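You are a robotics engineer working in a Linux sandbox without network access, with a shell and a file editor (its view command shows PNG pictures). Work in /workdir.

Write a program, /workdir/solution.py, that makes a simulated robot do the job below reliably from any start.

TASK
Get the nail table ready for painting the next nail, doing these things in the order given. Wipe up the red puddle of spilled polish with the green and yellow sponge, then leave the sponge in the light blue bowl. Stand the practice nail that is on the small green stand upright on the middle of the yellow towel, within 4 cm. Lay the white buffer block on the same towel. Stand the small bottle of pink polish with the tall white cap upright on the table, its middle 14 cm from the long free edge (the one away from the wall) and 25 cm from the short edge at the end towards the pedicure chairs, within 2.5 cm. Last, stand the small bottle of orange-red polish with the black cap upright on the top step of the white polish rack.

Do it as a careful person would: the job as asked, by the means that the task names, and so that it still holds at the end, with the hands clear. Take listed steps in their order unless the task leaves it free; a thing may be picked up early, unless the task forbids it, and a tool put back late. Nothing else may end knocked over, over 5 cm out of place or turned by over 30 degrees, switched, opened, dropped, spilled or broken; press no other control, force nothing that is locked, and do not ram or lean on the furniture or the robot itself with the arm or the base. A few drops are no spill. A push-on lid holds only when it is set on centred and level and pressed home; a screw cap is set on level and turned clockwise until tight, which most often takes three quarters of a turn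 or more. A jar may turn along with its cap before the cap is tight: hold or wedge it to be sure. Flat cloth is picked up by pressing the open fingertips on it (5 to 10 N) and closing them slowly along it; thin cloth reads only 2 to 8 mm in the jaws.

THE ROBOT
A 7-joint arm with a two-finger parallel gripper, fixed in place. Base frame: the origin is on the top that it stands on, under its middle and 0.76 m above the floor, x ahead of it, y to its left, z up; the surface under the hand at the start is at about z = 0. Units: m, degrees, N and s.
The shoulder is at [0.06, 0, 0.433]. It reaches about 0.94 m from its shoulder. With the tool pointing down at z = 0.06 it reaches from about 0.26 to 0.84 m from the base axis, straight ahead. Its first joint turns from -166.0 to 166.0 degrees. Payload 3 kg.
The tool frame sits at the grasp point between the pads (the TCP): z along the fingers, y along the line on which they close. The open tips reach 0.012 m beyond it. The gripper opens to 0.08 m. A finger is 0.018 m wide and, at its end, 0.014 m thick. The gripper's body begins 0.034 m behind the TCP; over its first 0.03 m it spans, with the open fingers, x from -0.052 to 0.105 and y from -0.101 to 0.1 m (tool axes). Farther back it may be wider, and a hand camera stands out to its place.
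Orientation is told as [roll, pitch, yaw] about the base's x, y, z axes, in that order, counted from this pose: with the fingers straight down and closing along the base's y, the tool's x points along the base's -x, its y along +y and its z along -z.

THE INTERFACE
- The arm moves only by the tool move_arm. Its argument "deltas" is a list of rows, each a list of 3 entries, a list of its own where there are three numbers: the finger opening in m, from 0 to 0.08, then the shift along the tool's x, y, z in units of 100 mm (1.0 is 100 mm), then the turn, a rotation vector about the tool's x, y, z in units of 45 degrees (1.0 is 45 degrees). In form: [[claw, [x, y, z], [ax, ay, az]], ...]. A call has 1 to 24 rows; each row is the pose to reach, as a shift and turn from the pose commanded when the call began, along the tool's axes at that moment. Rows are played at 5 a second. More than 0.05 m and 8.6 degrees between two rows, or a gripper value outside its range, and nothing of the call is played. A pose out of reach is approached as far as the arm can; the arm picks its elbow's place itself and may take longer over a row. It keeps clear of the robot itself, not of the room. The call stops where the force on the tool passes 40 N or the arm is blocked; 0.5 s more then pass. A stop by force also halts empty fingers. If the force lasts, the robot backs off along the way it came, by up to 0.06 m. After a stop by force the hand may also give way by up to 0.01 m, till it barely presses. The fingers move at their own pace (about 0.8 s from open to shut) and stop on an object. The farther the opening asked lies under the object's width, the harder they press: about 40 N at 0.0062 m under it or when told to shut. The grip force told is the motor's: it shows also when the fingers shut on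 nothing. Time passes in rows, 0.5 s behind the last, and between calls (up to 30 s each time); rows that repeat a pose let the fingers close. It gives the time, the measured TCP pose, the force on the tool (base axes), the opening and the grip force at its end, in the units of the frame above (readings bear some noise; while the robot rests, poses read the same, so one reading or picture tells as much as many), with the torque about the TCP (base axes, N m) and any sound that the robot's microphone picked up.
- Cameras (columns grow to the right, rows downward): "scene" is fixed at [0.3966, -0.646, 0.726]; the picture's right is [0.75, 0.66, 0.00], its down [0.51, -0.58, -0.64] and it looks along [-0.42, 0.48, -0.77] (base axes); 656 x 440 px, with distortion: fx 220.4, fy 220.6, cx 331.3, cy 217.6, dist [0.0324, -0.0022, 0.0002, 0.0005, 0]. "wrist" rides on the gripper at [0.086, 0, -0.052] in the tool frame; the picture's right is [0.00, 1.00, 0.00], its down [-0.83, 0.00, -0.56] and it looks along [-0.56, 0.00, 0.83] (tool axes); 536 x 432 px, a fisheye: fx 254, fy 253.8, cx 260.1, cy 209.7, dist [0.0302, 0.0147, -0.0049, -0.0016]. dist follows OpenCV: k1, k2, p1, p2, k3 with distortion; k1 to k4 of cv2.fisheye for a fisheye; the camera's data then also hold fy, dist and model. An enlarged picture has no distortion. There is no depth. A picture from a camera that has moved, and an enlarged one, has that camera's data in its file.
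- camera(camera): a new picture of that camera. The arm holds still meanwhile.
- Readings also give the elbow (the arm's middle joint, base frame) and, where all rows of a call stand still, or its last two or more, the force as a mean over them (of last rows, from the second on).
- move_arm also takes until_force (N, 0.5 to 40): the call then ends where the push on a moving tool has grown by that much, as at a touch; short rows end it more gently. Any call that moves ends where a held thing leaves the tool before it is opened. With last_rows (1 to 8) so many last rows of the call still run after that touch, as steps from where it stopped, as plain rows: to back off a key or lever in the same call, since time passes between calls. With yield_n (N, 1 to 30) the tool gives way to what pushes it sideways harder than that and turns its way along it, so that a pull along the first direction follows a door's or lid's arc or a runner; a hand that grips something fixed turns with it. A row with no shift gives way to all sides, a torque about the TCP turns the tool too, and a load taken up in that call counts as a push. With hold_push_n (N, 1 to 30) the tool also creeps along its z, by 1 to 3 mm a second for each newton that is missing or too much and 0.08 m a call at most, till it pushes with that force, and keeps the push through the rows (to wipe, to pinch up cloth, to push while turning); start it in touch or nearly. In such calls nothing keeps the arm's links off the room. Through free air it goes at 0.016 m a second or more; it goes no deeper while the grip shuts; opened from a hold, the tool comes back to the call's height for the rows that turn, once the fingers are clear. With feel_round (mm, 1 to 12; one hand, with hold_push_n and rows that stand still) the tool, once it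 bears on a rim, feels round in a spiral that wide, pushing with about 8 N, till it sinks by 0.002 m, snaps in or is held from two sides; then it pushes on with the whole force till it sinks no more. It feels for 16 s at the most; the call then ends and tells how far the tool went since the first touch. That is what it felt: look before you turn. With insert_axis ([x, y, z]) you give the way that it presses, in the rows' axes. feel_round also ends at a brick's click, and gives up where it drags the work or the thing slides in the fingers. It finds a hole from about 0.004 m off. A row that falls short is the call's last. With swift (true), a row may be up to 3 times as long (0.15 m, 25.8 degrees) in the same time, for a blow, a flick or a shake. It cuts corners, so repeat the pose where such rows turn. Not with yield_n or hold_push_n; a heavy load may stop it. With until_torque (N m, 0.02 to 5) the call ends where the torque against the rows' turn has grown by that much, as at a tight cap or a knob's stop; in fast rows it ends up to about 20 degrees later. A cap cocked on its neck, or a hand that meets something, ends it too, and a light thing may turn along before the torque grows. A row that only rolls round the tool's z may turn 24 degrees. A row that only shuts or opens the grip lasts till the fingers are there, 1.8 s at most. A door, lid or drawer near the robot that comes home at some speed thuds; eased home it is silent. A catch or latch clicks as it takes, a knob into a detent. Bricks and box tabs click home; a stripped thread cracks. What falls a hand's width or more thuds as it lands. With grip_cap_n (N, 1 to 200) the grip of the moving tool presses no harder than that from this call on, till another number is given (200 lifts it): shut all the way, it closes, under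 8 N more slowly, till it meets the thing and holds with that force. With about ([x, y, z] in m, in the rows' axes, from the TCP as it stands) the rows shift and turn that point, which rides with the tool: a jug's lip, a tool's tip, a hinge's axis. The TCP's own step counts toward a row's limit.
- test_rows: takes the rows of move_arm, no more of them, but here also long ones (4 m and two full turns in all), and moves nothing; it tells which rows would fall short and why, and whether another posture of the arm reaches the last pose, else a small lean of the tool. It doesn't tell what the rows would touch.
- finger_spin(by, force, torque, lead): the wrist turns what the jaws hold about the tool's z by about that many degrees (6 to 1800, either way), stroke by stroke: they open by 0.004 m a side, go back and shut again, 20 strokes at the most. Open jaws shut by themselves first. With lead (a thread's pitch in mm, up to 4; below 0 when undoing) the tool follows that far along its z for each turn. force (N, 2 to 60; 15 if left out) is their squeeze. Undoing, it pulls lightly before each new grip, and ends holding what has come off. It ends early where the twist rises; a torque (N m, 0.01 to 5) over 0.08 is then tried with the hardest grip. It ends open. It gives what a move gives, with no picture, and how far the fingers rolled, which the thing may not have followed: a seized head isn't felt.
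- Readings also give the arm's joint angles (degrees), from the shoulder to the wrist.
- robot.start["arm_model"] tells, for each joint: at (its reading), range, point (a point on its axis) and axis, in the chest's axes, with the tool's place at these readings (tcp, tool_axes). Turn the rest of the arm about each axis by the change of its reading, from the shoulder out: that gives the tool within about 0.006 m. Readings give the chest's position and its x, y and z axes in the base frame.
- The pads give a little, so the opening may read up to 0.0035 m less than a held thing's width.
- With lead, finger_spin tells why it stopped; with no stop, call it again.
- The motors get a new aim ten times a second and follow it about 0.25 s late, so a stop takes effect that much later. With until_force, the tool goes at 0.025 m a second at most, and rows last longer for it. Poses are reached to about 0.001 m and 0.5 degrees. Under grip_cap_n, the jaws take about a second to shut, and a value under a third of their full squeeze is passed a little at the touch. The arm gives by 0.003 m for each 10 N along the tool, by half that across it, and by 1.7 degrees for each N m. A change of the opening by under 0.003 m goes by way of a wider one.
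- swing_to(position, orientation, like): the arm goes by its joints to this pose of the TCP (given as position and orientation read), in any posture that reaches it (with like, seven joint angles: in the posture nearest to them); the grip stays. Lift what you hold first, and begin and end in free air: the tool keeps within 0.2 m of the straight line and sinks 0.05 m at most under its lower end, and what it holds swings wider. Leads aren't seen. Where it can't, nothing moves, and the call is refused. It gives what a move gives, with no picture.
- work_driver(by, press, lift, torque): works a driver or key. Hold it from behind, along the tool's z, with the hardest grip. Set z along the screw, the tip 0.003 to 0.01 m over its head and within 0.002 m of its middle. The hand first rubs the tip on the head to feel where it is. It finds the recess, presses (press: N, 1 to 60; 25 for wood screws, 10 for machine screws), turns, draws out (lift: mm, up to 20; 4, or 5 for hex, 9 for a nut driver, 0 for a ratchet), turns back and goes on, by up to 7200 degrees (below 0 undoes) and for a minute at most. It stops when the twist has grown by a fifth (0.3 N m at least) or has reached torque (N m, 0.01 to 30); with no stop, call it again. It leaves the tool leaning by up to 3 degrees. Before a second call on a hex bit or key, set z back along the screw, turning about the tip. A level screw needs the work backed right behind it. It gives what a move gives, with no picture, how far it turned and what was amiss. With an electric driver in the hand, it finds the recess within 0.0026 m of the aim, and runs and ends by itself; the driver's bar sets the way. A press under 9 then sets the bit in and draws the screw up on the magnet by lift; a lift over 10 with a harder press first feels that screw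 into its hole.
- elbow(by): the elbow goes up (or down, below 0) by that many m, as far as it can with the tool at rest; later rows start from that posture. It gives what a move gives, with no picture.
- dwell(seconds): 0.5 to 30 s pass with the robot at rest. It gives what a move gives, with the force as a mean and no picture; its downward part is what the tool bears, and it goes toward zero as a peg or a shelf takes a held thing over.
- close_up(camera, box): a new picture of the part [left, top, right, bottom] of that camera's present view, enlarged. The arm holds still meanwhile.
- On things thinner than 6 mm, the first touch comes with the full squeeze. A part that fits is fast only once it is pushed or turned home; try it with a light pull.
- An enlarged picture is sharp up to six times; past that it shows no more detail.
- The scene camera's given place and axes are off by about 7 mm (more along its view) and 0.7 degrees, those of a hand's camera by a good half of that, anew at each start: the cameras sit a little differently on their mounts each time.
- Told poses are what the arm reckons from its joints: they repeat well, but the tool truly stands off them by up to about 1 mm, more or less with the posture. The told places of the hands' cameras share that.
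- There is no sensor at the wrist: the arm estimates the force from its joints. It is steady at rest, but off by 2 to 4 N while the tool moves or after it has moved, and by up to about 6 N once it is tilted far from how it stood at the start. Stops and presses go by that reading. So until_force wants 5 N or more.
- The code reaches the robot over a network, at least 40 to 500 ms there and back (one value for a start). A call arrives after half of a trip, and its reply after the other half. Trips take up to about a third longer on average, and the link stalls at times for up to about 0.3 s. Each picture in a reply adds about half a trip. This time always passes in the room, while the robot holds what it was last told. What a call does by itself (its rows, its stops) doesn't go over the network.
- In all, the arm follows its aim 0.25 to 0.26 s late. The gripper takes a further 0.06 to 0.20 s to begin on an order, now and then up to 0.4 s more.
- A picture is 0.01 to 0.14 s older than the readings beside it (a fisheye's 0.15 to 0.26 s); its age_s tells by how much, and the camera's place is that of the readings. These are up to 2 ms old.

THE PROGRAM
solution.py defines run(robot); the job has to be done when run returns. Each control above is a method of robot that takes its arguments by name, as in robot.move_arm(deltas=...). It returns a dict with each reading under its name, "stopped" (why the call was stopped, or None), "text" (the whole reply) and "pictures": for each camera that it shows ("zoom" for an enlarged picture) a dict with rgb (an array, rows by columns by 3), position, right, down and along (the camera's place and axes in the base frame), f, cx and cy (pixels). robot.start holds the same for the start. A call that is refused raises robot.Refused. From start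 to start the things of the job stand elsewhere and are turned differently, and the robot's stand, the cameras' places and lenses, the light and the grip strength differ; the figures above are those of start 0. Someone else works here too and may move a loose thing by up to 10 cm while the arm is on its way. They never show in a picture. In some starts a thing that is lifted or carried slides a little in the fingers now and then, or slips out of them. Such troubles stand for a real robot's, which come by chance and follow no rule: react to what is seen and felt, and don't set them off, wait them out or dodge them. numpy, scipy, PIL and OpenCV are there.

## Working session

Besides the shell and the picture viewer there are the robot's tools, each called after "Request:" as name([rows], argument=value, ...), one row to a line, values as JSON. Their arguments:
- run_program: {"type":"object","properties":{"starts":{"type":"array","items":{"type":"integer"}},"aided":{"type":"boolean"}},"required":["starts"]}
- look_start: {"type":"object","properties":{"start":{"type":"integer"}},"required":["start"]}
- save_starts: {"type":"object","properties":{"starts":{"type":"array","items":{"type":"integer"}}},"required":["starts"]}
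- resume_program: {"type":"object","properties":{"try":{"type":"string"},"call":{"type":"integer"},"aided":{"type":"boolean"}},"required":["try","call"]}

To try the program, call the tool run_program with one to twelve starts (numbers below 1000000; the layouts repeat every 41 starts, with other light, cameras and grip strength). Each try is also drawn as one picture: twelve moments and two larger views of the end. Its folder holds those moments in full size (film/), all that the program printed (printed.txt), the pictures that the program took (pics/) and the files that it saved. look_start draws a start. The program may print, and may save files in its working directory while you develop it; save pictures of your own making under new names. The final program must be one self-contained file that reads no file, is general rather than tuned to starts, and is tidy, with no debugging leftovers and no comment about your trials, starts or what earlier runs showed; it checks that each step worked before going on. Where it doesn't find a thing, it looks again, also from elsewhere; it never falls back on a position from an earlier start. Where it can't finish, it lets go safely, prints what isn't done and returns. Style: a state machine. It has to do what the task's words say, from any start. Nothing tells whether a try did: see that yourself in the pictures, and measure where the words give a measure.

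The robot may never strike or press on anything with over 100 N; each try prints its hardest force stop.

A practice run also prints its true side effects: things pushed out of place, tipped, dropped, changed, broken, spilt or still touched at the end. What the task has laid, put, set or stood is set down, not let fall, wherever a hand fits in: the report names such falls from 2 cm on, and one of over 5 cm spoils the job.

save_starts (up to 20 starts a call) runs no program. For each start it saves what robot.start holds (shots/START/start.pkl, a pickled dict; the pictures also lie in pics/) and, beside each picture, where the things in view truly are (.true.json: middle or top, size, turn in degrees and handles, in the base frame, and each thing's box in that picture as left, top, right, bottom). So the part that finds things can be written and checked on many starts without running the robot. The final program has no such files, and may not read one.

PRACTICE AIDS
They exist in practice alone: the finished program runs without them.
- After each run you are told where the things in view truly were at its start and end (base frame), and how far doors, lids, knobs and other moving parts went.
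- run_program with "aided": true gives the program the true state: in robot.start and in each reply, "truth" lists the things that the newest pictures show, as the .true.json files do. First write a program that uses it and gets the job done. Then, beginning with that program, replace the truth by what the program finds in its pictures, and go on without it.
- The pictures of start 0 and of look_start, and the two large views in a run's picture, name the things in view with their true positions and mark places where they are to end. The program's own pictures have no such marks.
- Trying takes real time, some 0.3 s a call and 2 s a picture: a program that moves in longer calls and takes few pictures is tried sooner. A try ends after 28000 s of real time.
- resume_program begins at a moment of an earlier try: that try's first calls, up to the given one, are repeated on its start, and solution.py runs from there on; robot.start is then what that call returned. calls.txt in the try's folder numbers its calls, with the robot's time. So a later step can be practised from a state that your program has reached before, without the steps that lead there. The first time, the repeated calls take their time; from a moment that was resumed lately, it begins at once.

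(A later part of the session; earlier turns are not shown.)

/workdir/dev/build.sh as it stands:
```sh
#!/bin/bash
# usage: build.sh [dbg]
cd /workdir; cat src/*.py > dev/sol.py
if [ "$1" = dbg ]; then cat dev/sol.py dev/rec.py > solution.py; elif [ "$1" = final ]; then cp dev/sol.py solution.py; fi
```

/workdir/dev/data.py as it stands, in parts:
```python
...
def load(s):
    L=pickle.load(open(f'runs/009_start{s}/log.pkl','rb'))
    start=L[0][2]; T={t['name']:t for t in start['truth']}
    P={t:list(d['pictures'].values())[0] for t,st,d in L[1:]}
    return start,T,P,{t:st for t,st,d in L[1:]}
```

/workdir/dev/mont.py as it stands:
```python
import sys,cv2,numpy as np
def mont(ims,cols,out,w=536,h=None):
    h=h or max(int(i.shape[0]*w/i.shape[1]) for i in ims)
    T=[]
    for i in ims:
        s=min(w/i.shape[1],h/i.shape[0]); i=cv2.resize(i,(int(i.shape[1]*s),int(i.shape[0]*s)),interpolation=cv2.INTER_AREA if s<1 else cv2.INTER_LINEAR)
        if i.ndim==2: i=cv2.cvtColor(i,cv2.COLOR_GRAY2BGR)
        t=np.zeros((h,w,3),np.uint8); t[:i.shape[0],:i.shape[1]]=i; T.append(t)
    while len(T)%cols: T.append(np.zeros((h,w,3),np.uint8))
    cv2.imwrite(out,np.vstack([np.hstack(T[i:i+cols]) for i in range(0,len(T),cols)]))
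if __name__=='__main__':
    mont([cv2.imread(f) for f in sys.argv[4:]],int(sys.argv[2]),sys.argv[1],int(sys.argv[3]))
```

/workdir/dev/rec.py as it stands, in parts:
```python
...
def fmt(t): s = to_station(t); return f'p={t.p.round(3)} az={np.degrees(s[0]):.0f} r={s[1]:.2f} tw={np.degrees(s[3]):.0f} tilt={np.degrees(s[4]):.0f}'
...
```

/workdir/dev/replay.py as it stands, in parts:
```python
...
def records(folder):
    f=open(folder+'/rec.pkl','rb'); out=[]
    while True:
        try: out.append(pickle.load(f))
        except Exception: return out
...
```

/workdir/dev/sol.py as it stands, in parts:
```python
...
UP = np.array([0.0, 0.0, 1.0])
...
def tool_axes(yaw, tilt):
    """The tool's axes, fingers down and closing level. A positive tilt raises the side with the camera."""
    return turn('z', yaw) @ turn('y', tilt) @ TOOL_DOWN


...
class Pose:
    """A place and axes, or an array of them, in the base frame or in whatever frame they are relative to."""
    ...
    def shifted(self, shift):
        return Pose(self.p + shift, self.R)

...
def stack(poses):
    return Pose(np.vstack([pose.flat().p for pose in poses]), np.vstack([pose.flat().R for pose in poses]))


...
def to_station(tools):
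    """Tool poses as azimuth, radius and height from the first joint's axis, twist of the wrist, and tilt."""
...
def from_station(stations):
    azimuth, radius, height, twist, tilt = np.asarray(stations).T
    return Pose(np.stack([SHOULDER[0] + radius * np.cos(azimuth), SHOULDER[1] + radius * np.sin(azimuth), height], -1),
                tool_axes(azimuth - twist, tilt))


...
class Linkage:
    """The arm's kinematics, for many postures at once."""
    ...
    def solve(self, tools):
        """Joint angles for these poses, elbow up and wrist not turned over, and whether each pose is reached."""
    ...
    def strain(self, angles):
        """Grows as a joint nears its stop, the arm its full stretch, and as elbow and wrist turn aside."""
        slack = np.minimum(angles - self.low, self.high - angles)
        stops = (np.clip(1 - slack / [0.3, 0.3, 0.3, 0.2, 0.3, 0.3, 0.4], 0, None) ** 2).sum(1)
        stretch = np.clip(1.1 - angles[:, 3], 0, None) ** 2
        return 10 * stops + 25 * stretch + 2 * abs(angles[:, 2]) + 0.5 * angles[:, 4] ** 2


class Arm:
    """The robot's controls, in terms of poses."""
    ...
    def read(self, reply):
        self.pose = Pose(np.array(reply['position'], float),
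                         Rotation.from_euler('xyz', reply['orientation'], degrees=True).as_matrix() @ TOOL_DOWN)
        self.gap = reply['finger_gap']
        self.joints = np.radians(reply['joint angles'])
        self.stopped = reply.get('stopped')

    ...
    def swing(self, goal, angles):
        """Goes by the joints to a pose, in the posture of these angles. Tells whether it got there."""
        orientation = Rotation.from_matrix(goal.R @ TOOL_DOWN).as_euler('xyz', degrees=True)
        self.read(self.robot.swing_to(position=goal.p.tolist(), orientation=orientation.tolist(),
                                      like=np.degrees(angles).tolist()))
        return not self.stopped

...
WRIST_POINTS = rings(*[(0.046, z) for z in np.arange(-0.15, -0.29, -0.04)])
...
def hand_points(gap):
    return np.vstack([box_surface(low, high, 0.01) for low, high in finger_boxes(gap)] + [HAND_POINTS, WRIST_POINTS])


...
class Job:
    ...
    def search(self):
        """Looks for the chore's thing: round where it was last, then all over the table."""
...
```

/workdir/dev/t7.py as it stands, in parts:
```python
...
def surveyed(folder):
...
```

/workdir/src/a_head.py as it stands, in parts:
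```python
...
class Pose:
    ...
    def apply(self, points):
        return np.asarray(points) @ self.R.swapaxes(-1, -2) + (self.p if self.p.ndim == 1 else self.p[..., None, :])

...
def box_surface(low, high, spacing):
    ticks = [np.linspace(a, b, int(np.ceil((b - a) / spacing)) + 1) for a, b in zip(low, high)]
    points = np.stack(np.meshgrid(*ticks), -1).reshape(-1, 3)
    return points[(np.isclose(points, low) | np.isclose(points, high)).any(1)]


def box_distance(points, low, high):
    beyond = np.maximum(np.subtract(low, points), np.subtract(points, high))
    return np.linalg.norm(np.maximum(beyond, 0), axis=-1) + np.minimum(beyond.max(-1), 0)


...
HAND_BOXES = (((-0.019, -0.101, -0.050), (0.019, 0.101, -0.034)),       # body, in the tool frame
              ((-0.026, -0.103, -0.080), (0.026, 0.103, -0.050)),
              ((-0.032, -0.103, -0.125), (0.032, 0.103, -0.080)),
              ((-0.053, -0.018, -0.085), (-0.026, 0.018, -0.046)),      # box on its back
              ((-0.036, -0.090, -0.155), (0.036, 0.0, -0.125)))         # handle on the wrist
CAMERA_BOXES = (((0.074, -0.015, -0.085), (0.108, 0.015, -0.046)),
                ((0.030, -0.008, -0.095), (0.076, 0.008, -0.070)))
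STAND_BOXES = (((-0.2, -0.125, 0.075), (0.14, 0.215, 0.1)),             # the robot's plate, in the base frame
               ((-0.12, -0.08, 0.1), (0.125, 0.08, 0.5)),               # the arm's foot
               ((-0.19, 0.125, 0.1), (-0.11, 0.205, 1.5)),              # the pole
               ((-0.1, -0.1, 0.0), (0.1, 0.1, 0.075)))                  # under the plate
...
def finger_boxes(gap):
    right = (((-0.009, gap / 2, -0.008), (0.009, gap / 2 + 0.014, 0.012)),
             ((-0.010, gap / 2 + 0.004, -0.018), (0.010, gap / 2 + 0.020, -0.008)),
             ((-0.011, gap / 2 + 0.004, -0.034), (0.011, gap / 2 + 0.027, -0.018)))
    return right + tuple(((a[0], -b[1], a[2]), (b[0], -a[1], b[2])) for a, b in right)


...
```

Request:
run_program(starts=[9,17,14,20], aided=true)

```text
start 9: the program ran to its end; ended at 225 s after 135 calls; force stops 0; side effects: none; picture: runs/013_start9/film.png
truly, at the start (base frame, m): sponge middle [0.391, -0.05, 0.016]; soak bowl middle [0.23, -0.297, 0.028], turned 6.0 degrees; practice nail on the green stand middle [0.337, 0.292, 0.013], turned -129.0 degrees; yellow hand towel middle [0.287, 0.732, 0.003], its own corners [[0.133, 0.582, 0.003], [0.415, 0.577, 0.003], [0.431, 0.864, 0.003], [0.148, 0.87, 0.003]], 100% lying open; white buffer block middle [0.427, 0.294, 0.013], turned -30.0 degrees; pink polish middle [0.2, 0.25, 0.025], turned -90.0 degrees; nail table top [0.255, 0.175, 0.0], turned 0.0 degrees; coral polish middle [0.26, 0.18, 0.025], turned -70.0 degrees; top step of the polish rack top [0.585, 0.09, 0.061], turned 0.0 degrees; teal polish brush cap middle [0.587, 0.075, 0.104], turned -94.0 degrees; taupe polish brush cap middle [0.587, 0.13, 0.104], turned -95.0 degrees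; yellow polish brush cap middle [0.587, 0.02, 0.104], turned -80.0 degrees; mint polish brush cap middle [0.523, 0.09, 0.054], turned -101.0 degrees; lilac polish brush cap middle [0.587, -0.035, 0.104], turned -100.0 degrees; navy polish brush cap middle [0.523, 0.025, 0.054], turned -82.0 degrees; white polish brush cap middle [0.523, 0.155, 0.054], turned -84.0 degrees
truly, at the end (base frame, m): sponge middle [0.23, -0.296, 0.036]; soak bowl middle [0.23, -0.297, 0.028], turned 6.0 degrees; practice nail on the green stand middle [0.29, 0.74, 0.018], turned -101.0 degrees; yellow hand towel middle [0.287, 0.732, 0.003], its own corners [[0.133, 0.583, 0.003], [0.415, 0.578, 0.003], [0.43, 0.863, 0.004], [0.148, 0.87, 0.003]], 100% lying open; white buffer block middle [0.243, 0.675, 0.018], turned -5.0 degrees; nail table top [0.255, 0.175, 0.0], turned 0.0 degrees; coral polish middle [0.585, 0.2, 0.087], turned 78.0 degrees; top step of the polish rack top [0.585, 0.09, 0.061], turned 0.0 degrees; taupe polish brush cap middle [0.587, 0.13, 0.104], turned -95.0 degrees; coral polish brush cap middle [0.585, 0.2, 0.104], turned 78.0 degrees; white polish brush cap middle [0.523, 0.155, 0.054], turned -84.0 degrees; teal polish brush cap middle [0.587, 0.075, 0.104], turned -94.0 degrees; mint polish brush cap middle [0.523, 0.09, 0.054], turned -101.0 degrees; black polish brush cap middle [0.523, 0.22, 0.054], turned -88.0 degrees; yellow polish brush cap middle [0.587, 0.02, 0.104], turned -80.0 degrees; taupe polish middle [0.587, 0.13, 0.087], turned -95.0 degrees
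truly, parts that move: nail lamp key slides from 0 (shut) to 2 (open) mm: -0 at the start, -0 to -0 on the way, -0 at the end; sanitiser spray trigger turns from 0 (shut) to 20 (open) degrees: -0 at the start, -0 to -0 on the way, -0 at the end; massage lotion pump slides from 0 (shut) to 13 (open) mm: -0 at the start, -0 to -0 on the way, -0 at the end; dial turns from 0 (shut) to 355 (open) degrees: 0 at the start, 0 to 0 on the way, 0 at the end
The table is ready.

start 17: the program ran to its end; ended at 238 s after 128 calls; force stops 0; side effects: none; picture: runs/013_start17/film.png
truly, at the start (base frame, m): sponge middle [0.412, 0.067, 0.016]; soak bowl middle [0.26, -0.192, 0.028], turned 15.0 degrees; practice nail on the green stand middle [0.291, 0.38, 0.013], turned -16.0 degrees; yellow hand towel middle [0.287, 0.832, 0.003], its own corners [[0.133, 0.682, 0.003], [0.415, 0.677, 0.003], [0.431, 0.964, 0.003], [0.148, 0.97, 0.003]], 100% lying open; white buffer block middle [0.02, 0.506, 0.013], turned -72.0 degrees; pink polish middle [0.2, 0.35, 0.025], turned -90.0 degrees; nail table top [0.255, 0.275, 0.0], turned 0.0 degrees; coral polish middle [0.26, 0.28, 0.025], turned -70.0 degrees; top step of the polish rack top [0.585, 0.19, 0.061], turned 0.0 degrees; yellow polish brush cap middle [0.587, 0.12, 0.104], turned -80.0 degrees; teal polish brush cap middle [0.587, 0.175, 0.104], turned -94.0 degrees; lilac polish brush cap middle [0.587, 0.065, 0.104], turned -100.0 degrees; navy polish brush cap middle [0.523, 0.125, 0.054], turned -82.0 degrees; taupe polish brush cap middle [0.587, 0.23, 0.104], turned -95.0 degrees; mint polish brush cap middle [0.523, 0.19, 0.054], turned -101.0 degrees; plum polish brush cap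 middle [0.523, 0.06, 0.054], turned -90.0 degrees
truly, at the end (base frame, m): sponge middle [0.26, -0.192, 0.036]; soak bowl middle [0.26, -0.192, 0.028], turned 15.0 degrees; practice nail on the green stand middle [0.286, 0.807, 0.018], turned -139.0 degrees; yellow hand towel middle [0.288, 0.832, 0.003], its own corners [[0.136, 0.683, 0.003], [0.415, 0.677, 0.003], [0.431, 0.964, 0.003], [0.148, 0.969, 0.003]], 100% lying open; white buffer block middle [0.218, 0.771, 0.018], turned 57.0 degrees; pink polish middle [0.018, 0.752, 0.025], turned -69.0 degrees; nail table top [0.255, 0.275, 0.0], turned 0.0 degrees; coral polish middle [0.587, 0.297, 0.087], turned 89.0 degrees; top step of the polish rack top [0.585, 0.19, 0.061], turned 0.0 degrees; teal polish brush cap middle [0.587, 0.175, 0.104], turned -94.0 degrees; mint polish brush cap middle [0.523, 0.19, 0.054], turned -101.0 degrees; taupe polish brush cap middle [0.587, 0.23, 0.104], turned -95.0 degrees; white polish brush cap middle [0.523, 0.255, 0.054], turned -84.0 degrees; yellow polish brush cap middle [0.587, 0.12, 0.104], turned -80.0 degrees; navy polish brush cap middle [0.523, 0.125, 0.054], turned -82.0 degrees; coral polish brush cap middle [0.587, 0.297, 0.104], turned 89.0 degrees
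truly, parts that move: sanitiser spray trigger turns from 0 (shut) to 20 (open) degrees: -0 at the start, -0 to -0 on the way, -0 at the end; nail lamp key slides from 0 (shut) to 2 (open) mm: -0 at the start, -0 to -0 on the way, -0 at the end; dial turns from 0 (shut) to 355 (open) degrees: 0 at the start, 0 to 0 on the way, 0 at the end
The table is ready.

start 14: the program ran to its end; ended at 283 s after 175 calls; force stops 0; side effects: none; picture: runs/013_start14/film.png
truly, at the start (base frame, m): sponge middle [0.095, -0.262, 0.016]; soak bowl middle [0.258, -0.544, 0.028], turned -6.0 degrees; practice nail on the green stand middle [0.436, -0.051, 0.013], turned -96.0 degrees; yellow hand towel middle [0.287, 0.482, 0.003], its own corners [[0.133, 0.332, 0.003], [0.415, 0.327, 0.003], [0.431, 0.614, 0.003], [0.148, 0.62, 0.003]], 100% lying open; white buffer block middle [0.277, 0.06, 0.013], turned 7.0 degrees; pink polish middle [0.2, 0.0, 0.025], turned -90.0 degrees; nail table top [0.255, -0.075, 0.0], turned 0.0 degrees; coral polish middle [0.26, -0.07, 0.025], turned -70.0 degrees; top step of the polish rack top [0.585, -0.16, 0.061], turned 0.0 degrees; massage lotion pump middle [0.561, 0.44, 0.156], slid to -0.0 (shut 0.0, open 0.013); nail lamp key middle [0.36, 0.2, 0.099], slid to -0.0 (shut 0.0, open 0.002); nail lamp plug middle [0.624, 0.37, 0.2], turned -90.0 degrees; nail lamp middle [0.4, 0.2, 0.049], turned 0.0 degrees; massage lotion bottle middle [0.575, 0.44, 0.061], turned -90.0 degrees; lotion cup middle [0.46, 0.6, 0.025], turned 0.0 degrees; nail lamp cord middle [0.584, 0.307, 0.036]
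truly, at the end (base frame, m): sponge middle [0.259, -0.543, 0.036]; soak bowl middle [0.258, -0.544, 0.028], turned -6.0 degrees; practice nail on the green stand middle [0.293, 0.487, 0.018], turned -97.0 degrees; yellow hand towel middle [0.288, 0.482, 0.003], its own corners [[0.134, 0.333, 0.003], [0.415, 0.327, 0.003], [0.431, 0.614, 0.003], [0.148, 0.62, 0.003]], 100% lying open; white buffer block middle [0.222, 0.496, 0.018], turned 57.0 degrees; pink polish middle [0.2, 0.0, 0.025], turned -90.0 degrees; nail table top [0.255, -0.075, 0.0], turned 0.0 degrees; coral polish middle [0.26, -0.07, 0.025], turned -70.0 degrees; top step of the polish rack top [0.585, -0.16, 0.061], turned 0.0 degrees; black polish brush cap middle [0.523, -0.03, 0.054], turned -88.0 degrees; taupe polish brush cap middle [0.587, -0.12, 0.104], turned -95.0 degrees; white polish brush cap middle [0.523, -0.095, 0.054], turned -84.0 degrees; black polish middle [0.523, -0.03, 0.037], turned -88.0 degrees; teal polish brush cap middle [0.587, -0.175, 0.104], turned -94.0 degrees; taupe polish middle [0.587, -0.12, 0.087], turned -95.0 degrees; mint polish brush cap middle [0.523, -0.16, 0.054], turned -101.0 degrees
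truly, parts that move: massage lotion pump slides from 0 (shut) to 13 (open) mm: -0 at the start, -0 to -0 on the way, -0 at the end; nail lamp key slides from 0 (shut) to 2 (open) mm: -0 at the start, -0 to -0 on the way, -0 at the end; sanitiser spray trigger turns from 0 (shut) to 20 (open) degrees: -0 at the start, -0 to -0 on the way, -0 at the end; dial turns from 0 (shut) to 355 (open) degrees: 0 at the start, 0 to 0 on the way, 0 at the end
GRIP: the hand was stopped on its way down (None)
GRIP: the hand was stopped on its way down (None)
GRIP: the hand was stopped on its way down (None)
GRIP: the hand was stopped on its way down (None)
GRIP: the hand was stopped on its way down (None)
GRIP: the hand was stopped on its way down (None)
GRIP: the hand was stopped on its way down (None)
Not done: stand the pink polish at its place; stand the orange-red polish on the rack's top step.

start 20: the program ran to its end; ended at 214 s after 126 calls; force stops 0; side effects: none; picture: runs/013_start20/film.png
truly, at the start (base frame, m): sponge middle [0.24, -0.131, 0.016]; soak bowl middle [-0.001, -0.285, 0.028], turned -111.0 degrees; practice nail on the green stand middle [0.46, 0.098, 0.013], turned -45.0 degrees; yellow hand towel middle [0.756, 0.421, 0.003], its own corners [[0.541, 0.424, 0.003], [0.737, 0.221, 0.003], [0.951, 0.413, 0.003], [0.755, 0.617, 0.003]], 100% lying open; white buffer block middle [0.577, 0.277, 0.013], turned 50.0 degrees; pink polish middle [0.353, 0.142, 0.025], turned -135.0 degrees; nail table top [0.339, 0.05, 0.0], turned -45.0 degrees; coral polish middle [0.346, 0.05, 0.025], turned -115.0 degrees; top step of the polish rack top [0.502, -0.225, 0.061], turned -48.0 degrees; teal polish brush cap middle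 [0.492, -0.237, 0.104], turned -142.0 degrees; taupe polish brush cap middle [0.533, -0.2, 0.104], turned -143.0 degrees; yellow polish brush cap middle [0.451, -0.273, 0.104], turned -127.0 degrees; mint polish brush cap middle [0.46, -0.179, 0.054], turned -149.0 degrees; lilac polish brush cap middle [0.411, -0.31, 0.104], turned -147.0 degrees; teal polish middle [0.492, -0.237, 0.087], turned -142.0 degrees; taupe polish middle [0.533, -0.2, 0.087], turned -143.0 degrees
truly, at the end (base frame, m): sponge middle [0.0, -0.286, 0.036]; soak bowl middle [-0.001, -0.285, 0.028], turned -111.0 degrees; practice nail on the green stand middle [0.765, 0.425, 0.018], turned 21.0 degrees; yellow hand towel middle [0.756, 0.421, 0.003], its own corners [[0.541, 0.424, 0.003], [0.737, 0.221, 0.003], [0.951, 0.413, 0.003], [0.755, 0.617, 0.003]], 100% lying open; white buffer block middle [0.715, 0.37, 0.018], turned 133.0 degrees; pink polish middle [0.509, 0.552, 0.025], turned -110.0 degrees; nail table top [0.339, 0.05, 0.0], turned -45.0 degrees; coral polish middle [0.585, -0.154, 0.087], turned -62.0 degrees; top step of the polish rack top [0.502, -0.225, 0.061], turned -48.0 degrees; taupe polish brush cap middle [0.533, -0.2, 0.104], turned -143.0 degrees; teal polish brush cap middle [0.492, -0.237, 0.104], turned -142.0 degrees; coral polish brush cap middle [0.585, -0.154, 0.104], turned -62.0 degrees; white polish brush cap middle [0.508, -0.135, 0.054], turned -131.0 degrees; mint polish brush cap middle [0.46, -0.179, 0.054], turned -149.0 degrees; yellow polish brush cap middle [0.451, -0.273, 0.104], turned -127.0 degrees; black polish brush cap middle [0.556, -0.092, 0.054], turned -135.0 degrees
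truly, parts that move: sanitiser spray trigger turns from 0 (shut) to 20 (open) degrees: -0 at the start, -0 to -0 on the way, -0 at the end; nail lamp key slides from 0 (shut) to 2 (open) mm: -0 at the start, -0 to -0 on the way, -0 at the end; dial turns from 0 (shut) to 355 (open) degrees: 0 at the start, 0 to 0 on the way, 0 at the end
The table is ready.
```

```bash
cd /workdir && dev/lg 013_start14 "REACH \[pink" 32; grep -h "inhand\|truth:" runs/013_start{9,17,20}/log.txt | tr -s ' ' | tr '\n' ';' | cut -c1-2500; tail -1 runs/013_start9/log.txt
```

```text
REACH [pink polish]
 grip plan p=[0.2 0.001 0.058] az=1 r=0.14 tw=13 tilt=40 hold [0. 0. 0.058] open 0.042 clear [0.0126]
 path n=4 top=0.19 cost=4.5 q=[ -5 10 0 168 8 42 0]
 97 swing 0 t=172 p=[0.2169 0.487 0.1904] F=[-0.7 0.1 -2.1] gap=0.0407 q=[ 69 21 3 128 2 40 14] 
 98 swing 0 t=174 p=[0.3369 0.1953 0.1901] F=[-2.9 -1.2 1.3] gap=0.0407 q=[ 32 7 2 150 6 47 6] 
 99 swing 0 t=176 p=[ 0.2266 -0.0055 0.19 ] F=[-0.5 -1.1 0.3] gap=0.0407 q=[ -4 -5 -2 170 5 55 2] 
 100 swing 0 t=178 p=[ 0.2268 -0.0053 0.1334] F=[-2.9 -0.5 0.3] gap=0.0407 q=[ -4 10 -1 168 8 42 0] 
 101 camera
 find pink polish n=1 score=0.86 [0.201 0.002 0. ] yaw=117 up=1.00 err [0.6 1.7] tyaw=-90
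GRIP [pink polish]
 102 2 t=180 p=[ 0.2142 -0.0013 0.0976] F=[ 0.4 -1. -2.1] gap=0.0418 q=[ -4 19 0 168 11 33 -2] 
 103 camera
 find pink polish n=1 score=0.93 [0.2 0.002 0. ] yaw=117 up=1.00 err [0.4 1.9] tyaw=-90
 104 9 t=182 p=[0.2055 0.0015 0.071 ] F=[-0.6 0.4 0.2] gap=0.0418 q=[ -5 27 2 166 12 27 -3] {'until_force': 7} 
!!! Trouble('the hand was stopped on its way down (None)')
RECOVER [pink polish]
 105 2 t=183 p=[0.2055 0.0015 0.0711] F=[-1.4 0.7 0.4] gap=0.0418 q=[ -5 26 2 166 12 27 -3] 
 106 5 t=185 p=[ 0.2317 -0.0056 0.1464] F=[ 1.2 -2.2 -1.9] gap=0.0418 q=[ -4 7 -2 168 7 45 0] 
SEARCH [pink polish]
 chosen p=[ 0.336 -0.048 0.161] az=-10 r=0.28 tw=10 tilt=40 clear [0.08]
 path n=1 top=0.16 cost=1.2 q=[-13 14 1 150 6 57 3]
 107 swing 0 t=187 p=[ 0.336 -0.0482 0.162 ] F=[-1.1 -0.4 -1.7] gap=0.0418 q=[-12 14 0 150 6 57 2] 
 108 camera
 chosen p=[0.226 0.144 0.161] az=41 r=0.22 tw=-39 tilt=40 clear [0.0431]
 path n=1 top=0.16 cost=2.4 q=[ 53 6 -1 163 -23 50 -7]
 109 swing 0 t=190 p=[0.2254 0.1438 0.1617] F=[-1.2 0. -1. ] gap=0.0418 q=[ 50 6 2 163 -24 50 -6] 
 110 camera
 find pink polish n=2 score=0.82 [0.2 0.002 0. ] yaw=0 up=1.00 err [-0. 1.8] tyaw=-90
REACH [pink polish]
 grip plan p=[0.2 0.002 0.058] az=1 r=0.14 tw=21 tilt=40 hold [0. 0. 0.058] open 0.042 clear [0.016]
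 path n=1 top=0.13 cost=2.1 q=[ -8 10 1 168 12 42 1]
 111 swing 0 t=194 p=[ 0.2261 -0.0083 0.1332] F=[-1. 0.6 -0.3] gap=0.0418 q=[ -8 10 0 168 12 42 0] 
 112 camera
 inhand [ 8. 0. 11. 0.]; inhand [10. 0. 7. 0.]; inhand [ 8. 0. 13. 0.]; inhand [ 9. -0. 7. 0.]; inhand [ 8. -1. 10. 0.]; inhand [ 4. -0. 11. 0.]; inhand [ 4. -1. 10. 5.]; inhand [ 40. -0. -12. 1.]; inhand [ 9. -1. 32. 0.]; inhand [16. -0. 29. 0.]; inhand [12. 0. 9. 0.]; inhand [12. 0. 12. 0.]; inhand [12. 1. 8. 0.]; inhand [12. 0. 12. 0.]; inhand [12. 0. 6. 0.]; inhand [12. 0. 9. 0.]; inhand [-4. -0. 10. 0.]; inhand [-2. -0. 3. 0.]; inhand [-2. -1. 33. 1.]; inhand [15. -1. 29. 1.]; inhand [-2. -0. 9. 0.]; inhand [-4. -0. 12. 0.]; inhand [-3. -0. 8. 0.]; inhand [-4. -0. 11. 0.]; inhand [-2. -0. 6. 0.]; inhand [-3. 0. 10. 0.]; inhand [30. -1. 22. 0.]; inhand [ 6. -0. 33. 1.]; inhand [-24. 1. 23. 0.];
END cpu 13.031193838 mem 452
```

```bash
cd /workdir && python - <<'E'
import json,glob,numpy as np
for s in range(41):
    T={}
    for f in glob.glob(f'shots/{s}/pics/*.true.json'):
        d=json.load(open(f))
        for t in d if isinstance(d,list) else d['things']: T[t['name']]=t
    g=lambda n:(lambda t:'-' if t is None else '%.2f,%.2f/%s'%(*(t.get('centre') or t['top'])[:2],int(t['yaw']) if 'yaw' in t else ''))(T.get(n))
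    print(s,*[k[:2]+' '+g(n) for k,n in (('ta','nail table'),('sp','sponge'),('bo','soak bowl'),('na','practice nail on the green stand'),('bu','white buffer block'),('pi','pink polish'),('to','yellow hand towel'))])
E
```

```text
0 ta 0.26,0.23/0 sp 0.33,0.04/ bo 0.23,-0.26/100 na 0.42,0.32/147 bu 0.09,0.41/-21 pi 0.20,0.30/-90 to 0.29,0.78/
1 ta 0.26,0.17/0 sp 0.38,-0.03/ bo 0.24,-0.26/0 na 0.38,0.26/149 bu 0.11,0.51/-62 pi 0.20,0.25/-90 to 0.29,0.73/
2 ta 0.26,0.03/0 sp 0.10,-0.26/ bo 0.24,-0.41/0 na 0.41,0.10/150 bu 0.20,0.31/41 pi 0.20,0.10/-90 to 0.29,0.58/
3 ta 0.34,-0.02/-45 sp 0.28,-0.23/ bo 0.02,-0.35/112 na 0.43,0.02/149 bu 0.35,0.20/-43 pi 0.35,0.07/-135 to 0.76,0.35/
4 ta 0.26,0.03/0 sp 0.40,-0.16/ bo 0.08,-0.28/9 na 0.28,0.15/70 bu 0.37,0.06/-171 pi 0.20,0.10/-90 to 0.29,0.58/
5 ta 0.26,0.03/0 sp 0.12,-0.23/ bo 0.28,-0.45/174 na 0.38,0.15/-132 bu 0.21,0.37/154 pi 0.20,0.10/-90 to 0.29,0.58/
6 ta 0.26,0.23/0 sp 0.32,0.02/ bo 0.24,-0.21/0 na 0.32,0.30/57 bu 0.17,0.46/-75 pi 0.20,0.30/-90 to 0.29,0.78/
7 ta 0.34,0.05/-45 sp 0.25,-0.14/ bo 0.01,-0.30/30 na 0.50,0.05/16 bu 0.51,0.24/154 pi 0.35,0.14/-135 to 0.76,0.42/
8 ta 0.34,-0.02/-45 sp 0.24,-0.21/ bo 0.02,-0.32/-45 na 0.50,-0.03/-30 bu 0.56,0.23/-52 pi 0.35,0.07/-135 to 0.76,0.35/
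9 ta 0.26,0.17/0 sp 0.39,-0.05/ bo 0.23,-0.30/6 na 0.34,0.29/-129 bu 0.43,0.29/-30 pi 0.20,0.25/-90 to 0.29,0.73/
10 ta 0.26,0.03/0 sp 0.11,-0.19/ bo 0.24,-0.41/0 na 0.42,0.09/-118 bu 0.21,0.18/38 pi 0.20,0.10/-90 to 0.29,0.58/
11 ta 0.26,0.23/0 sp 0.29,0.03/ bo 0.24,-0.21/0 na 0.39,0.25/178 bu 0.11,0.46/-64 pi 0.20,0.30/-90 to 0.29,0.78/
12 ta 0.26,0.23/0 sp 0.38,0.02/ bo 0.29,-0.21/10 na 0.30,0.31/-74 bu 0.04,0.58/148 pi 0.20,0.30/-90 to 0.29,0.78/
13 ta 0.26,0.23/0 sp 0.38,0.01/ bo 0.24,-0.22/98 na 0.32,0.34/-156 bu 0.23,0.51/-147 pi 0.20,0.30/-90 to 0.29,0.78/
14 ta 0.26,-0.07/0 sp 0.10,-0.26/ bo 0.26,-0.54/-6 na 0.44,-0.05/-96 bu 0.28,0.06/7 pi 0.20,0.00/-90 to 0.29,0.48/
15 ta 0.26,0.03/0 sp 0.09,-0.17/ bo 0.27,-0.44/-6 na 0.33,0.09/-155 bu 0.14,0.35/-7 pi 0.20,0.10/-90 to 0.29,0.58/
16 ta 0.26,0.03/0 sp 0.30,-0.18/ bo 0.19,-0.33/-179 na 0.33,0.13/-15 bu -0.02,0.24/156 pi 0.20,0.10/-90 to 0.29,0.58/
17 ta 0.26,0.28/0 sp 0.41,0.07/ bo 0.26,-0.19/15 na 0.29,0.38/-16 bu 0.02,0.51/-72 pi 0.20,0.35/-90 to 0.29,0.83/
18 ta 0.26,0.23/0 sp 0.36,0.02/ bo 0.23,-0.24/88 na 0.28,0.29/157 bu 0.19,0.47/-123 pi 0.20,0.30/-90 to 0.29,0.78/
19 ta 0.34,0.05/-45 sp 0.26,-0.17/ bo 0.01,-0.29/160 na 0.53,-0.05/9 bu 0.43,0.10/43 pi 0.35,0.14/-135 to 0.76,0.42/
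20 ta 0.34,0.05/-45 sp 0.24,-0.13/ bo -0.00,-0.28/-111 na 0.46,0.10/-45 bu 0.58,0.28/50 pi 0.35,0.14/-135 to 0.76,0.42/
21 ta 0.26,0.23/0 sp 0.41,0.01/ bo 0.24,-0.24/21 na 0.30,0.31/-18 bu 0.06,0.58/-50 pi 0.20,0.30/-90 to 0.29,0.78/
22 ta 0.26,0.03/0 sp 0.12,-0.23/ bo 0.27,-0.45/141 na 0.38,0.13/11 bu 0.11,0.25/144 pi 0.20,0.10/-90 to 0.29,0.58/
23 ta 0.26,0.23/0 sp 0.37,0.01/ bo 0.26,-0.27/0 na 0.29,0.29/176 bu 0.14,0.54/49 pi 0.20,0.30/-90 to 0.29,0.78/
24 ta 0.26,0.12/0 sp 0.12,-0.17/ bo 0.26,-0.33/-95 na 0.34,0.26/-10 bu 0.20,0.30/100 pi 0.20,0.20/-90 to 0.29,0.68/
25 ta 0.26,0.03/0 sp 0.11,-0.18/ bo 0.25,-0.47/95 na 0.42,0.11/-57 bu 0.20,0.38/-93 pi 0.20,0.10/-90 to 0.29,0.58/
26 ta 0.26,0.23/0 sp 0.39,0.02/ bo 0.25,-0.23/67 na 0.32,0.30/-155 bu 0.13,0.25/7 pi 0.20,0.30/-90 to 0.29,0.78/
27 ta 0.26,0.23/0 sp 0.43,0.03/ bo 0.25,-0.25/68 na 0.41,0.34/-24 bu 0.18,0.40/-64 pi 0.20,0.30/-90 to 0.29,0.78/
28 ta 0.26,0.03/0 sp 0.11,-0.23/ bo 0.24,-0.44/9 na 0.33,0.10/100 bu 0.18,0.34/128 pi 0.20,0.10/-90 to 0.29,0.58/
29 ta 0.26,0.12/0 sp 0.14,-0.19/ bo 0.26,-0.33/-103 na 0.34,0.19/75 bu 0.17,0.29/-136 pi 0.20,0.20/-90 to 0.29,0.68/
30 ta 0.26,0.23/0 sp 0.41,0.01/ bo 0.28,-0.25/-81 na 0.32,0.26/81 bu 0.08,0.31/44 pi 0.20,0.30/-90 to 0.29,0.78/
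31 ta 0.26,0.23/0 sp 0.35,0.02/ bo 0.26,-0.26/72 na 0.39,0.26/137 bu 0.11,0.39/75 pi 0.20,0.30/-90 to 0.29,0.78/
32 ta 0.34,-0.02/-45 sp 0.25,-0.23/ bo 0.04,-0.38/-46 na 0.52,-0.12/-139 bu 0.23,0.16/-52 pi 0.35,0.07/-135 to 0.76,0.35/
33 ta 0.34,-0.02/-45 sp 0.07,-0.19/ bo 0.00,-0.34/33 na 0.41,0.01/-69 bu 0.27,0.23/86 pi 0.35,0.07/-135 to 0.76,0.35/
34 ta 0.26,0.23/0 sp 0.33,0.01/ bo 0.29,-0.23/87 na 0.42,0.32/-135 bu 0.18,0.47/-167 pi 0.20,0.30/-90 to 0.29,0.78/
35 ta 0.26,-0.17/0 sp 0.10,-0.35/ bo 0.11,-0.50/-89 na 0.34,-0.06/-79 bu 0.41,-0.08/-104 pi 0.20,-0.10/-90 to 0.29,0.38/
36 ta 0.26,0.28/0 sp 0.29,0.09/ bo 0.24,-0.16/0 na 0.43,0.30/-35 bu 0.08,0.47/14 pi 0.20,0.35/-90 to 0.29,0.83/
37 ta 0.26,0.23/0 sp 0.28,0.03/ bo 0.24,-0.25/-75 na 0.45,0.33/-93 bu 0.11,0.42/-144 pi 0.20,0.30/-90 to 0.29,0.78/
38 ta 0.26,0.23/0 sp 0.30,0.03/ bo 0.27,-0.24/-105 na 0.39,0.27/-26 bu 0.25,0.40/53 pi 0.20,0.30/-90 to 0.29,0.78/
39 ta 0.26,0.17/0 sp 0.34,-0.03/ bo 0.18,-0.25/178 na 0.30,0.28/-96 bu 0.14,0.43/-119 pi 0.20,0.25/-90 to 0.29,0.73/
40 ta 0.34,0.05/-45 sp 0.25,-0.15/ bo 0.02,-0.28/-65 na 0.49,-0.05/24 bu 0.32,0.36/-54 pi 0.35,0.14/-135 to 0.76,0.42/
```

```bash
cd /workdir && cat > dev/x.py <<'E'
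from t7 import *
import replay as R; R.__dict__['_log']=open('/dev/null','w')
recs=records('runs/013_start14')
print(recs[104][2]['text'][:1200])
job=surveyed('runs/013_start14')
for i,(n,k,d) in enumerate(recs):
    if i>100 and n=='move_arm' and 'until_force' in k:
        job.arm.read(d); t=job.arm.pose; H=t.apply(hand_points(.042)); 
        D=[box_distance(H,*b) for b in STAND_BOXES]
        print(i,fmt(t),np.round(d['joint angles']),[round(x.min(),4) for x in D],hand_points(.042)[D[0].argmin()],hand_points(.042)[D[1].argmin()])
for s in (2,5,10,15,22,24,25,28,29,33,14):
    import json,glob
    for f in glob.glob(f'shots/{s}/pics/*scene*.true.json'):
        d=json.load(open(f))
        for t in d if isinstance(d,list) else d['things']:
            if t['name']=='sponge':
                c=np.array(t['corners'])[:,:2]; e=max([c[1]-c[0],c[2]-c[1]],key=np.linalg.norm); print(s,t['centre'],round(np.degrees(np.arctan2(e[1],e[0])))%180,end=' | ')
E
python dev/x.py
```

```text
time_s: 182.3
position: [0.2055, 0.0015, 0.071]
orientation: [-0.1, 39.9, -12.9]
ft_force: [-0.6, 0.4, 0.2]
wrist_torque: [0.05, -0.2, 0.15]
finger_gap: 0.0418
gripper_force: 0.0
joint angles: [-4.6, 26.6, 1.9, 166.3, 12.5, 27.1, -2.9]
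elbow: [0.2749, -0.0151, 0.6789]
out of reach, approached as far as the arm can: row 7 (row 7: the arm would meet the robot's body; short by 0.005 m and 0.0 degrees)
joints allow a turn about the tool's z of: [50.0, -70.0]
chest position: [-0.0001, -0.0, 0.4329]
chest axes: [[1.0, 0.0, 0.0], [0.0, 1.0, 0.0], [0.0, 0.0, 1.0]]
104 p=[0.206 0.002 0.071] az=1 r=0.15 tw=13 tilt=40 [ -5.  27.   2. 166.  12.  27.  -3.] [np.float64(0.0441), np.float64(0.0252), np.float64(0.2839), np.float64(0.0835)] [ 0.009 -0.035  0.012] [ 0.108 -0.015 -0.046]
115 p=[0.205 0.    0.074] az=0 r=0.15 tw=20 tilt=40 [ -9.  26.   3. 167.  18.  28.  -4.] [np.float64(0.0394), np.float64(0.0249), np.float64(0.2856), np.float64(0.0795)] [ 0.019 -0.101 -0.034] [ 0.108 -0.015 -0.046]
127 p=[ 0.206 -0.     0.074] az=-0 r=0.15 tw=20 tilt=40 [ -8.  26.   3. 167.  17.  28.  -4.] [np.float64(0.0407), np.float64(0.026), np.float64(0.2867), np.float64(0.0808)] [ 0.019 -0.101 -0.034] [ 0.108 -0.015 -0.046]
138 p=[ 0.206 -0.     0.072] az=-0 r=0.15 tw=20 tilt=40 [ -8.  26.   3. 167.  17.  27.  -3.] [np.float64(0.04), np.float64(0.0256), np.float64(0.2859), np.float64(0.0803)] [ 0.019 -0.101 -0.034] [ 0.108 -0.015 -0.046]
149 p=[0.205 0.    0.072] az=0 r=0.15 tw=20 tilt=40 [ -8.  26.   3. 166.  18.  27.  -3.] [np.float64(0.0391), np.float64(0.025), np.float64(0.2854), np.float64(0.0795)] [ 0.019 -0.101 -0.034] [ 0.108 -0.015 -0.046]
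161 p=[ 0.206 -0.     0.074] az=-0 r=0.15 tw=20 tilt=40 [ -9.  26.   3. 167.  17.  27.  -3.] [np.float64(0.0403), np.float64(0.0256), np.float64(0.2862), np.float64(0.0803)] [ 0.019 -0.101 -0.034] [ 0.108 -0.015 -0.046]
173 p=[0.206 0.    0.073] az=0 r=0.15 tw=20 tilt=40 [-10.  26.   4. 167.  17.  27.  -3.] [np.float64(0.04), np.float64(0.0254), np.float64(0.286), np.float64(0.0803)] [ 0.019 -0.101 -0.034] [ 0.108 -0.015 -0.046]
2 [0.096, -0.259, 0.016] 8 | 5 [0.119, -0.229, 0.016] 174 | 10 [0.114, -0.19, 0.016] 114 | 15 [0.09, -0.174, 0.016] 63 | 22 [0.119, -0.228, 0.016] 10 | 24 [0.122, -0.168, 0.016] 66 | 25 [0.106, -0.177, 0.016] 1 | 28 [0.114, -0.23, 0.016] 57 | 29 [0.136, -0.187, 0.016] 174 | 33 [0.069, -0.191, 0.016] 141 | 14 [0.095, -0.262, 0.016] 114 | 
```

```bash
cd /workdir && cat > dev/probe.py <<'E'

import pickle
def run(robot):
    arm=Arm(robot); link=Linkage(robot.start); rng=np.random.default_rng(1); out=[]
    def clear(t,pts): H=t.apply(pts); return min(box_distance(H,*b).min() for b in STAND_BOXES)
    for side,az in (('front',0),('right',-70),('left',80)):
        look=from_station([[np.radians(az),.36,.3,0,0]]); arm.swing(look[0],link.solve(look)[0][0])
        n=0
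        for _ in range(3000):
            if n>=(130 if side!='left' else 60): break
            gap=rng.choice([.04,.08]); pts=hand_points(gap)
            z=rng.choice([.02,.025,.04,.058,.09]); tilt=np.radians(rng.choice([-40,-30,-20,-10,0,0,0,10,20,30,40,50])); yaw=rng.uniform(-np.pi,np.pi)
            if side=='front': p=np.array([.4,rng.uniform(-.15,.23),z]); d=np.array([-1.,0,0])
            elif side=='right': p=np.array([rng.uniform(0,.18),-.4,z]); d=np.array([0,1.,0])
            else: p=np.array([rng.uniform(-.03,.18),.48,z]); d=np.array([0,-1.,0])
            t=Pose(p,tool_axes(yaw,tilt))
            for k in range(80):
                if clear(t,pts)<.06: break
                t=t.shifted(.005*d)
            else: continue
            way=stack([t.shifted(.004*k*d) for k in range(18)])
            q,ok=link.solve(way[[0,17]])
            if not ok.all() or link.strain(q).max()>6 or abs(to_station(t)[3])>3.3: continue
            s0,s1=to_station(arm.pose),to_station(t.shifted(.12*UP-.05*d))
            lead=from_station(np.linspace(s0,s1,5)[1:])
            arm.claw=float(gap)
            rows=arm.rows(stack([lead,way]))
            try: r=robot.test_rows(deltas=rows)
            except robot.Refused as e: out.append((side,gap,way.p,way.R,'REFUSED '+str(e))); n+=1; continue
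            out.append((side,gap,way.p,way.R,r['text'])); n+=1
    pickle.dump(out,open('probe.pkl','wb')); print(list(r.keys()))
E
cat dev/sol.py dev/probe.py > solution.py
```

```text
(no output)
```

Request:
run_program(starts=[14], aided=true)

```text
start 14: the program ran to its end; ended at 85 s after 323 calls; force stops 0; side effects: sponge was laid on the spill, not wiped over it; picture: runs/014_start14/film.png
truly, at the start (base frame, m): sponge middle [0.095, -0.262, 0.016]; soak bowl middle [0.258, -0.544, 0.028], turned -6.0 degrees; practice nail on the green stand middle [0.436, -0.051, 0.013], turned -96.0 degrees; yellow hand towel middle [0.287, 0.482, 0.003], its own corners [[0.133, 0.332, 0.003], [0.415, 0.327, 0.003], [0.431, 0.614, 0.003], [0.148, 0.62, 0.003]], 100% lying open; white buffer block middle [0.277, 0.06, 0.013], turned 7.0 degrees; pink polish middle [0.2, 0.0, 0.025], turned -90.0 degrees; nail table top [0.255, -0.075, 0.0], turned 0.0 degrees; coral polish middle [0.26, -0.07, 0.025], turned -70.0 degrees; top step of the polish rack top [0.585, -0.16, 0.061], turned 0.0 degrees; massage lotion pump middle [0.561, 0.44, 0.156], slid to -0.0 (shut 0.0, open 0.013); nail lamp key middle [0.36, 0.2, 0.099], slid to -0.0 (shut 0.0, open 0.002); nail lamp plug middle [0.624, 0.37, 0.2], turned -90.0 degrees; nail lamp middle [0.4, 0.2, 0.049], turned 0.0 degrees; massage lotion bottle middle [0.575, 0.44, 0.061], turned -90.0 degrees; lotion cup middle [0.46, 0.6, 0.025], turned 0.0 degrees; nail lamp cord middle [0.584, 0.307, 0.036]
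truly, at the end (base frame, m): sponge middle [0.095, -0.262, 0.016]; soak bowl middle [0.258, -0.544, 0.028], turned -6.0 degrees; practice nail on the green stand middle [0.436, -0.051, 0.013], turned -96.0 degrees; yellow hand towel middle [0.287, 0.482, 0.003], its own corners [[0.133, 0.332, 0.003], [0.415, 0.327, 0.003], [0.431, 0.614, 0.003], [0.148, 0.62, 0.003]], 100% lying open; white buffer block middle [0.277, 0.06, 0.013], turned 7.0 degrees; pink polish middle [0.2, 0.0, 0.025], turned -90.0 degrees; nail table top [0.255, -0.075, 0.0], turned 0.0 degrees; coral polish middle [0.26, -0.07, 0.025], turned -70.0 degrees; top step of the polish rack top [0.585, -0.16, 0.061], turned 0.0 degrees; nail lamp key middle [0.36, 0.2, 0.099], slid to -0.0 (shut 0.0, open 0.002); nail lamp middle [0.4, 0.2, 0.049], turned 0.0 degrees; pink polish brush cap middle [0.2, 0.0, 0.042], turned -90.0 degrees
truly, parts that move: massage lotion pump slides from 0 (shut) to 13 (open) mm: -0 at the start, -0 to -0 on the way, -0 at the end; nail lamp key slides from 0 (shut) to 2 (open) mm: -0 at the start, -0 to -0 on the way, -0 at the end
['stopped', 'text', 'every row is in reach', 'truth', 'pictures']
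```

```bash
cd /workdir && dev/build.sh dbg && cat > dev/x.py <<'E'
from replay import *
import re,collections
D=pickle.load(open('runs/014_start14/probe.pkl','rb'))
print(D[0][4][:900]); print(D[140][4][:900])
c=collections.Counter()
for side,gap,p,R,text in D: c[tuple(sorted(set(re.findall(r'row \d+: ([^;]*);',text))))]+=1
print(c)
E
python dev/x.py
```

```text
every row is in reach
would fall short: row 20, 21, 22 (row 20: the arm would meet the robot's body; short by 0.006 m and 0.0 degrees; no clear posture reaches the last pose from here; it does with the tool turned by [10.0, 0.0, 11.0] degrees about the base axes)
Counter({("the arm would meet the robot's body",): 214, (): 98, ('joint 2, 7 at its end (1 is at the shoulder)',): 4, ('joint 4 at its end (1 is at the shoulder)',): 2, ('joint 7 at its end (1 is at the shoulder)',): 1, ('joint 1, 7 at its end (1 is at the shoulder)',): 1})
```

```bash
cd /workdir && cat > dev/x.py <<'E'
from replay import *
import re,collections
D=pickle.load(open('runs/014_start14/probe.pkl','rb'))
link=Linkage(records('runs/013_start14')[0][2])
rows=[]
for side,gap,p,R,text in D:
    way=Pose(p,R); m=re.search(r"row (\d+): the arm would meet the robot's body; short by ([\d.]+) m",text)
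    if m: k=int(m.group(1))-5-float(m.group(2))/.004; hit=1
    elif 'every row' in text: k=17; hit=0
    else: continue
    t=Pose(p[0]+k*(p[1]-p[0]),R[0])
    parts={'fing':np.vstack([box_surface(l,h,.005) for l,h in finger_boxes(gap)]),'body':np.vstack([box_surface(l,h,.005) for l,h in HAND_BOXES[:3]]),'box':box_surface(*HAND_BOXES[3],.005),'handle':box_surface(*HAND_BOXES[4],.005),'cam':np.vstack([box_surface(l,h,.005) for l,h in CAMERA_BOXES]),'wrist':WRIST_POINTS}
    d={(n,i):box_distance(t.apply(P),*b).min() for n,P in parts.items() for i,b in enumerate(STAND_BOXES)}
    key=min(d,key=d.get); rows.append((side,hit,key,d[key],k,t,gap))
pickle.dump([(r[0],r[1],r[4],r[5].p,r[5].R,r[6]) for r in rows],open('dev/probe_pts.pkl','wb'))
for side in ('front','right','left'):
  for hit in (1,0):
    G=collections.defaultdict(list)
    for r in rows:
        if r[0]==side and r[1]==hit: G[r[2]].append(r[3]*1000 if r[4]>0 else 99)
    for k,v in sorted(G.items()): print(side,'hit' if hit else 'free',k,np.sort(v).round().astype(int) if len(v)<14 else ('n',len(v),np.percentile(v,[0,10,25,50,75,90,100]).round()))
E
python dev/x.py
```

```text
front hit ('body', 0) ('n', 69, array([-3.,  0.,  1.,  3.,  6.,  8., 27.]))
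front hit ('body', 1) [14]
front hit ('box', 0) [9 9 9]
front hit ('cam', 0) [ 0  1  3  4  8 10]
front hit ('cam', 1) [ 6  8 10 16 17 20]
front hit ('fing', 0) [ 9 10 12 99]
front hit ('handle', 0) [-5]
front free ('body', 0) [-8 -7 -4 -3 -2 -1  0  4  6  9 10 15 29]
front free ('body', 1) [ 6 14]
front free ('box', 0) [6]
front free ('cam', 0) [-1  4  7  7  7  7 10 11 14 19 19 23]
front free ('cam', 1) [-8 -3]
front free ('fing', 0) [18 21 21]
front free ('handle', 0) [-6  2]
right hit ('body', 0) ('n', 71, array([-6., -1.,  0.,  1.,  3.,  5.,  9.]))
right hit ('box', 0) [6 7 7 7 8]
right hit ('cam', 0) [-1 -1 -1 -1 -1  1  2]
right hit ('fing', 0) [ 4  7  8  8 10 11]
right free ('body', 0) ('n', 16, array([-7.,  3.,  4., 10., 10., 17., 39.]))
right free ('box', 0) [7]
right free ('cam', 0) ('n', 15, array([ 2.,  2.,  7., 18., 21., 27., 30.]))
right free ('cam', 1) [ 6 13 20 23]
right free ('fing', 0) [12 31]
right free ('handle', 0) [-8]
left hit ('body', 0) ('n', 27, array([-5., -5., -4., -2., -1.,  0.,  2.]))
left hit ('box', 0) [99]
left hit ('cam', 0) [-4 -2  3  3  3]
left hit ('fing', 0) [99 99]
left free ('body', 0) [-10  -6  -6  10  13  15  21  34  35  36]
left free ('cam', 0) [ 4  4  4  8  8 16 36]
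left free ('fing', 0) [ 8 15 16 16 20 22 40]
```

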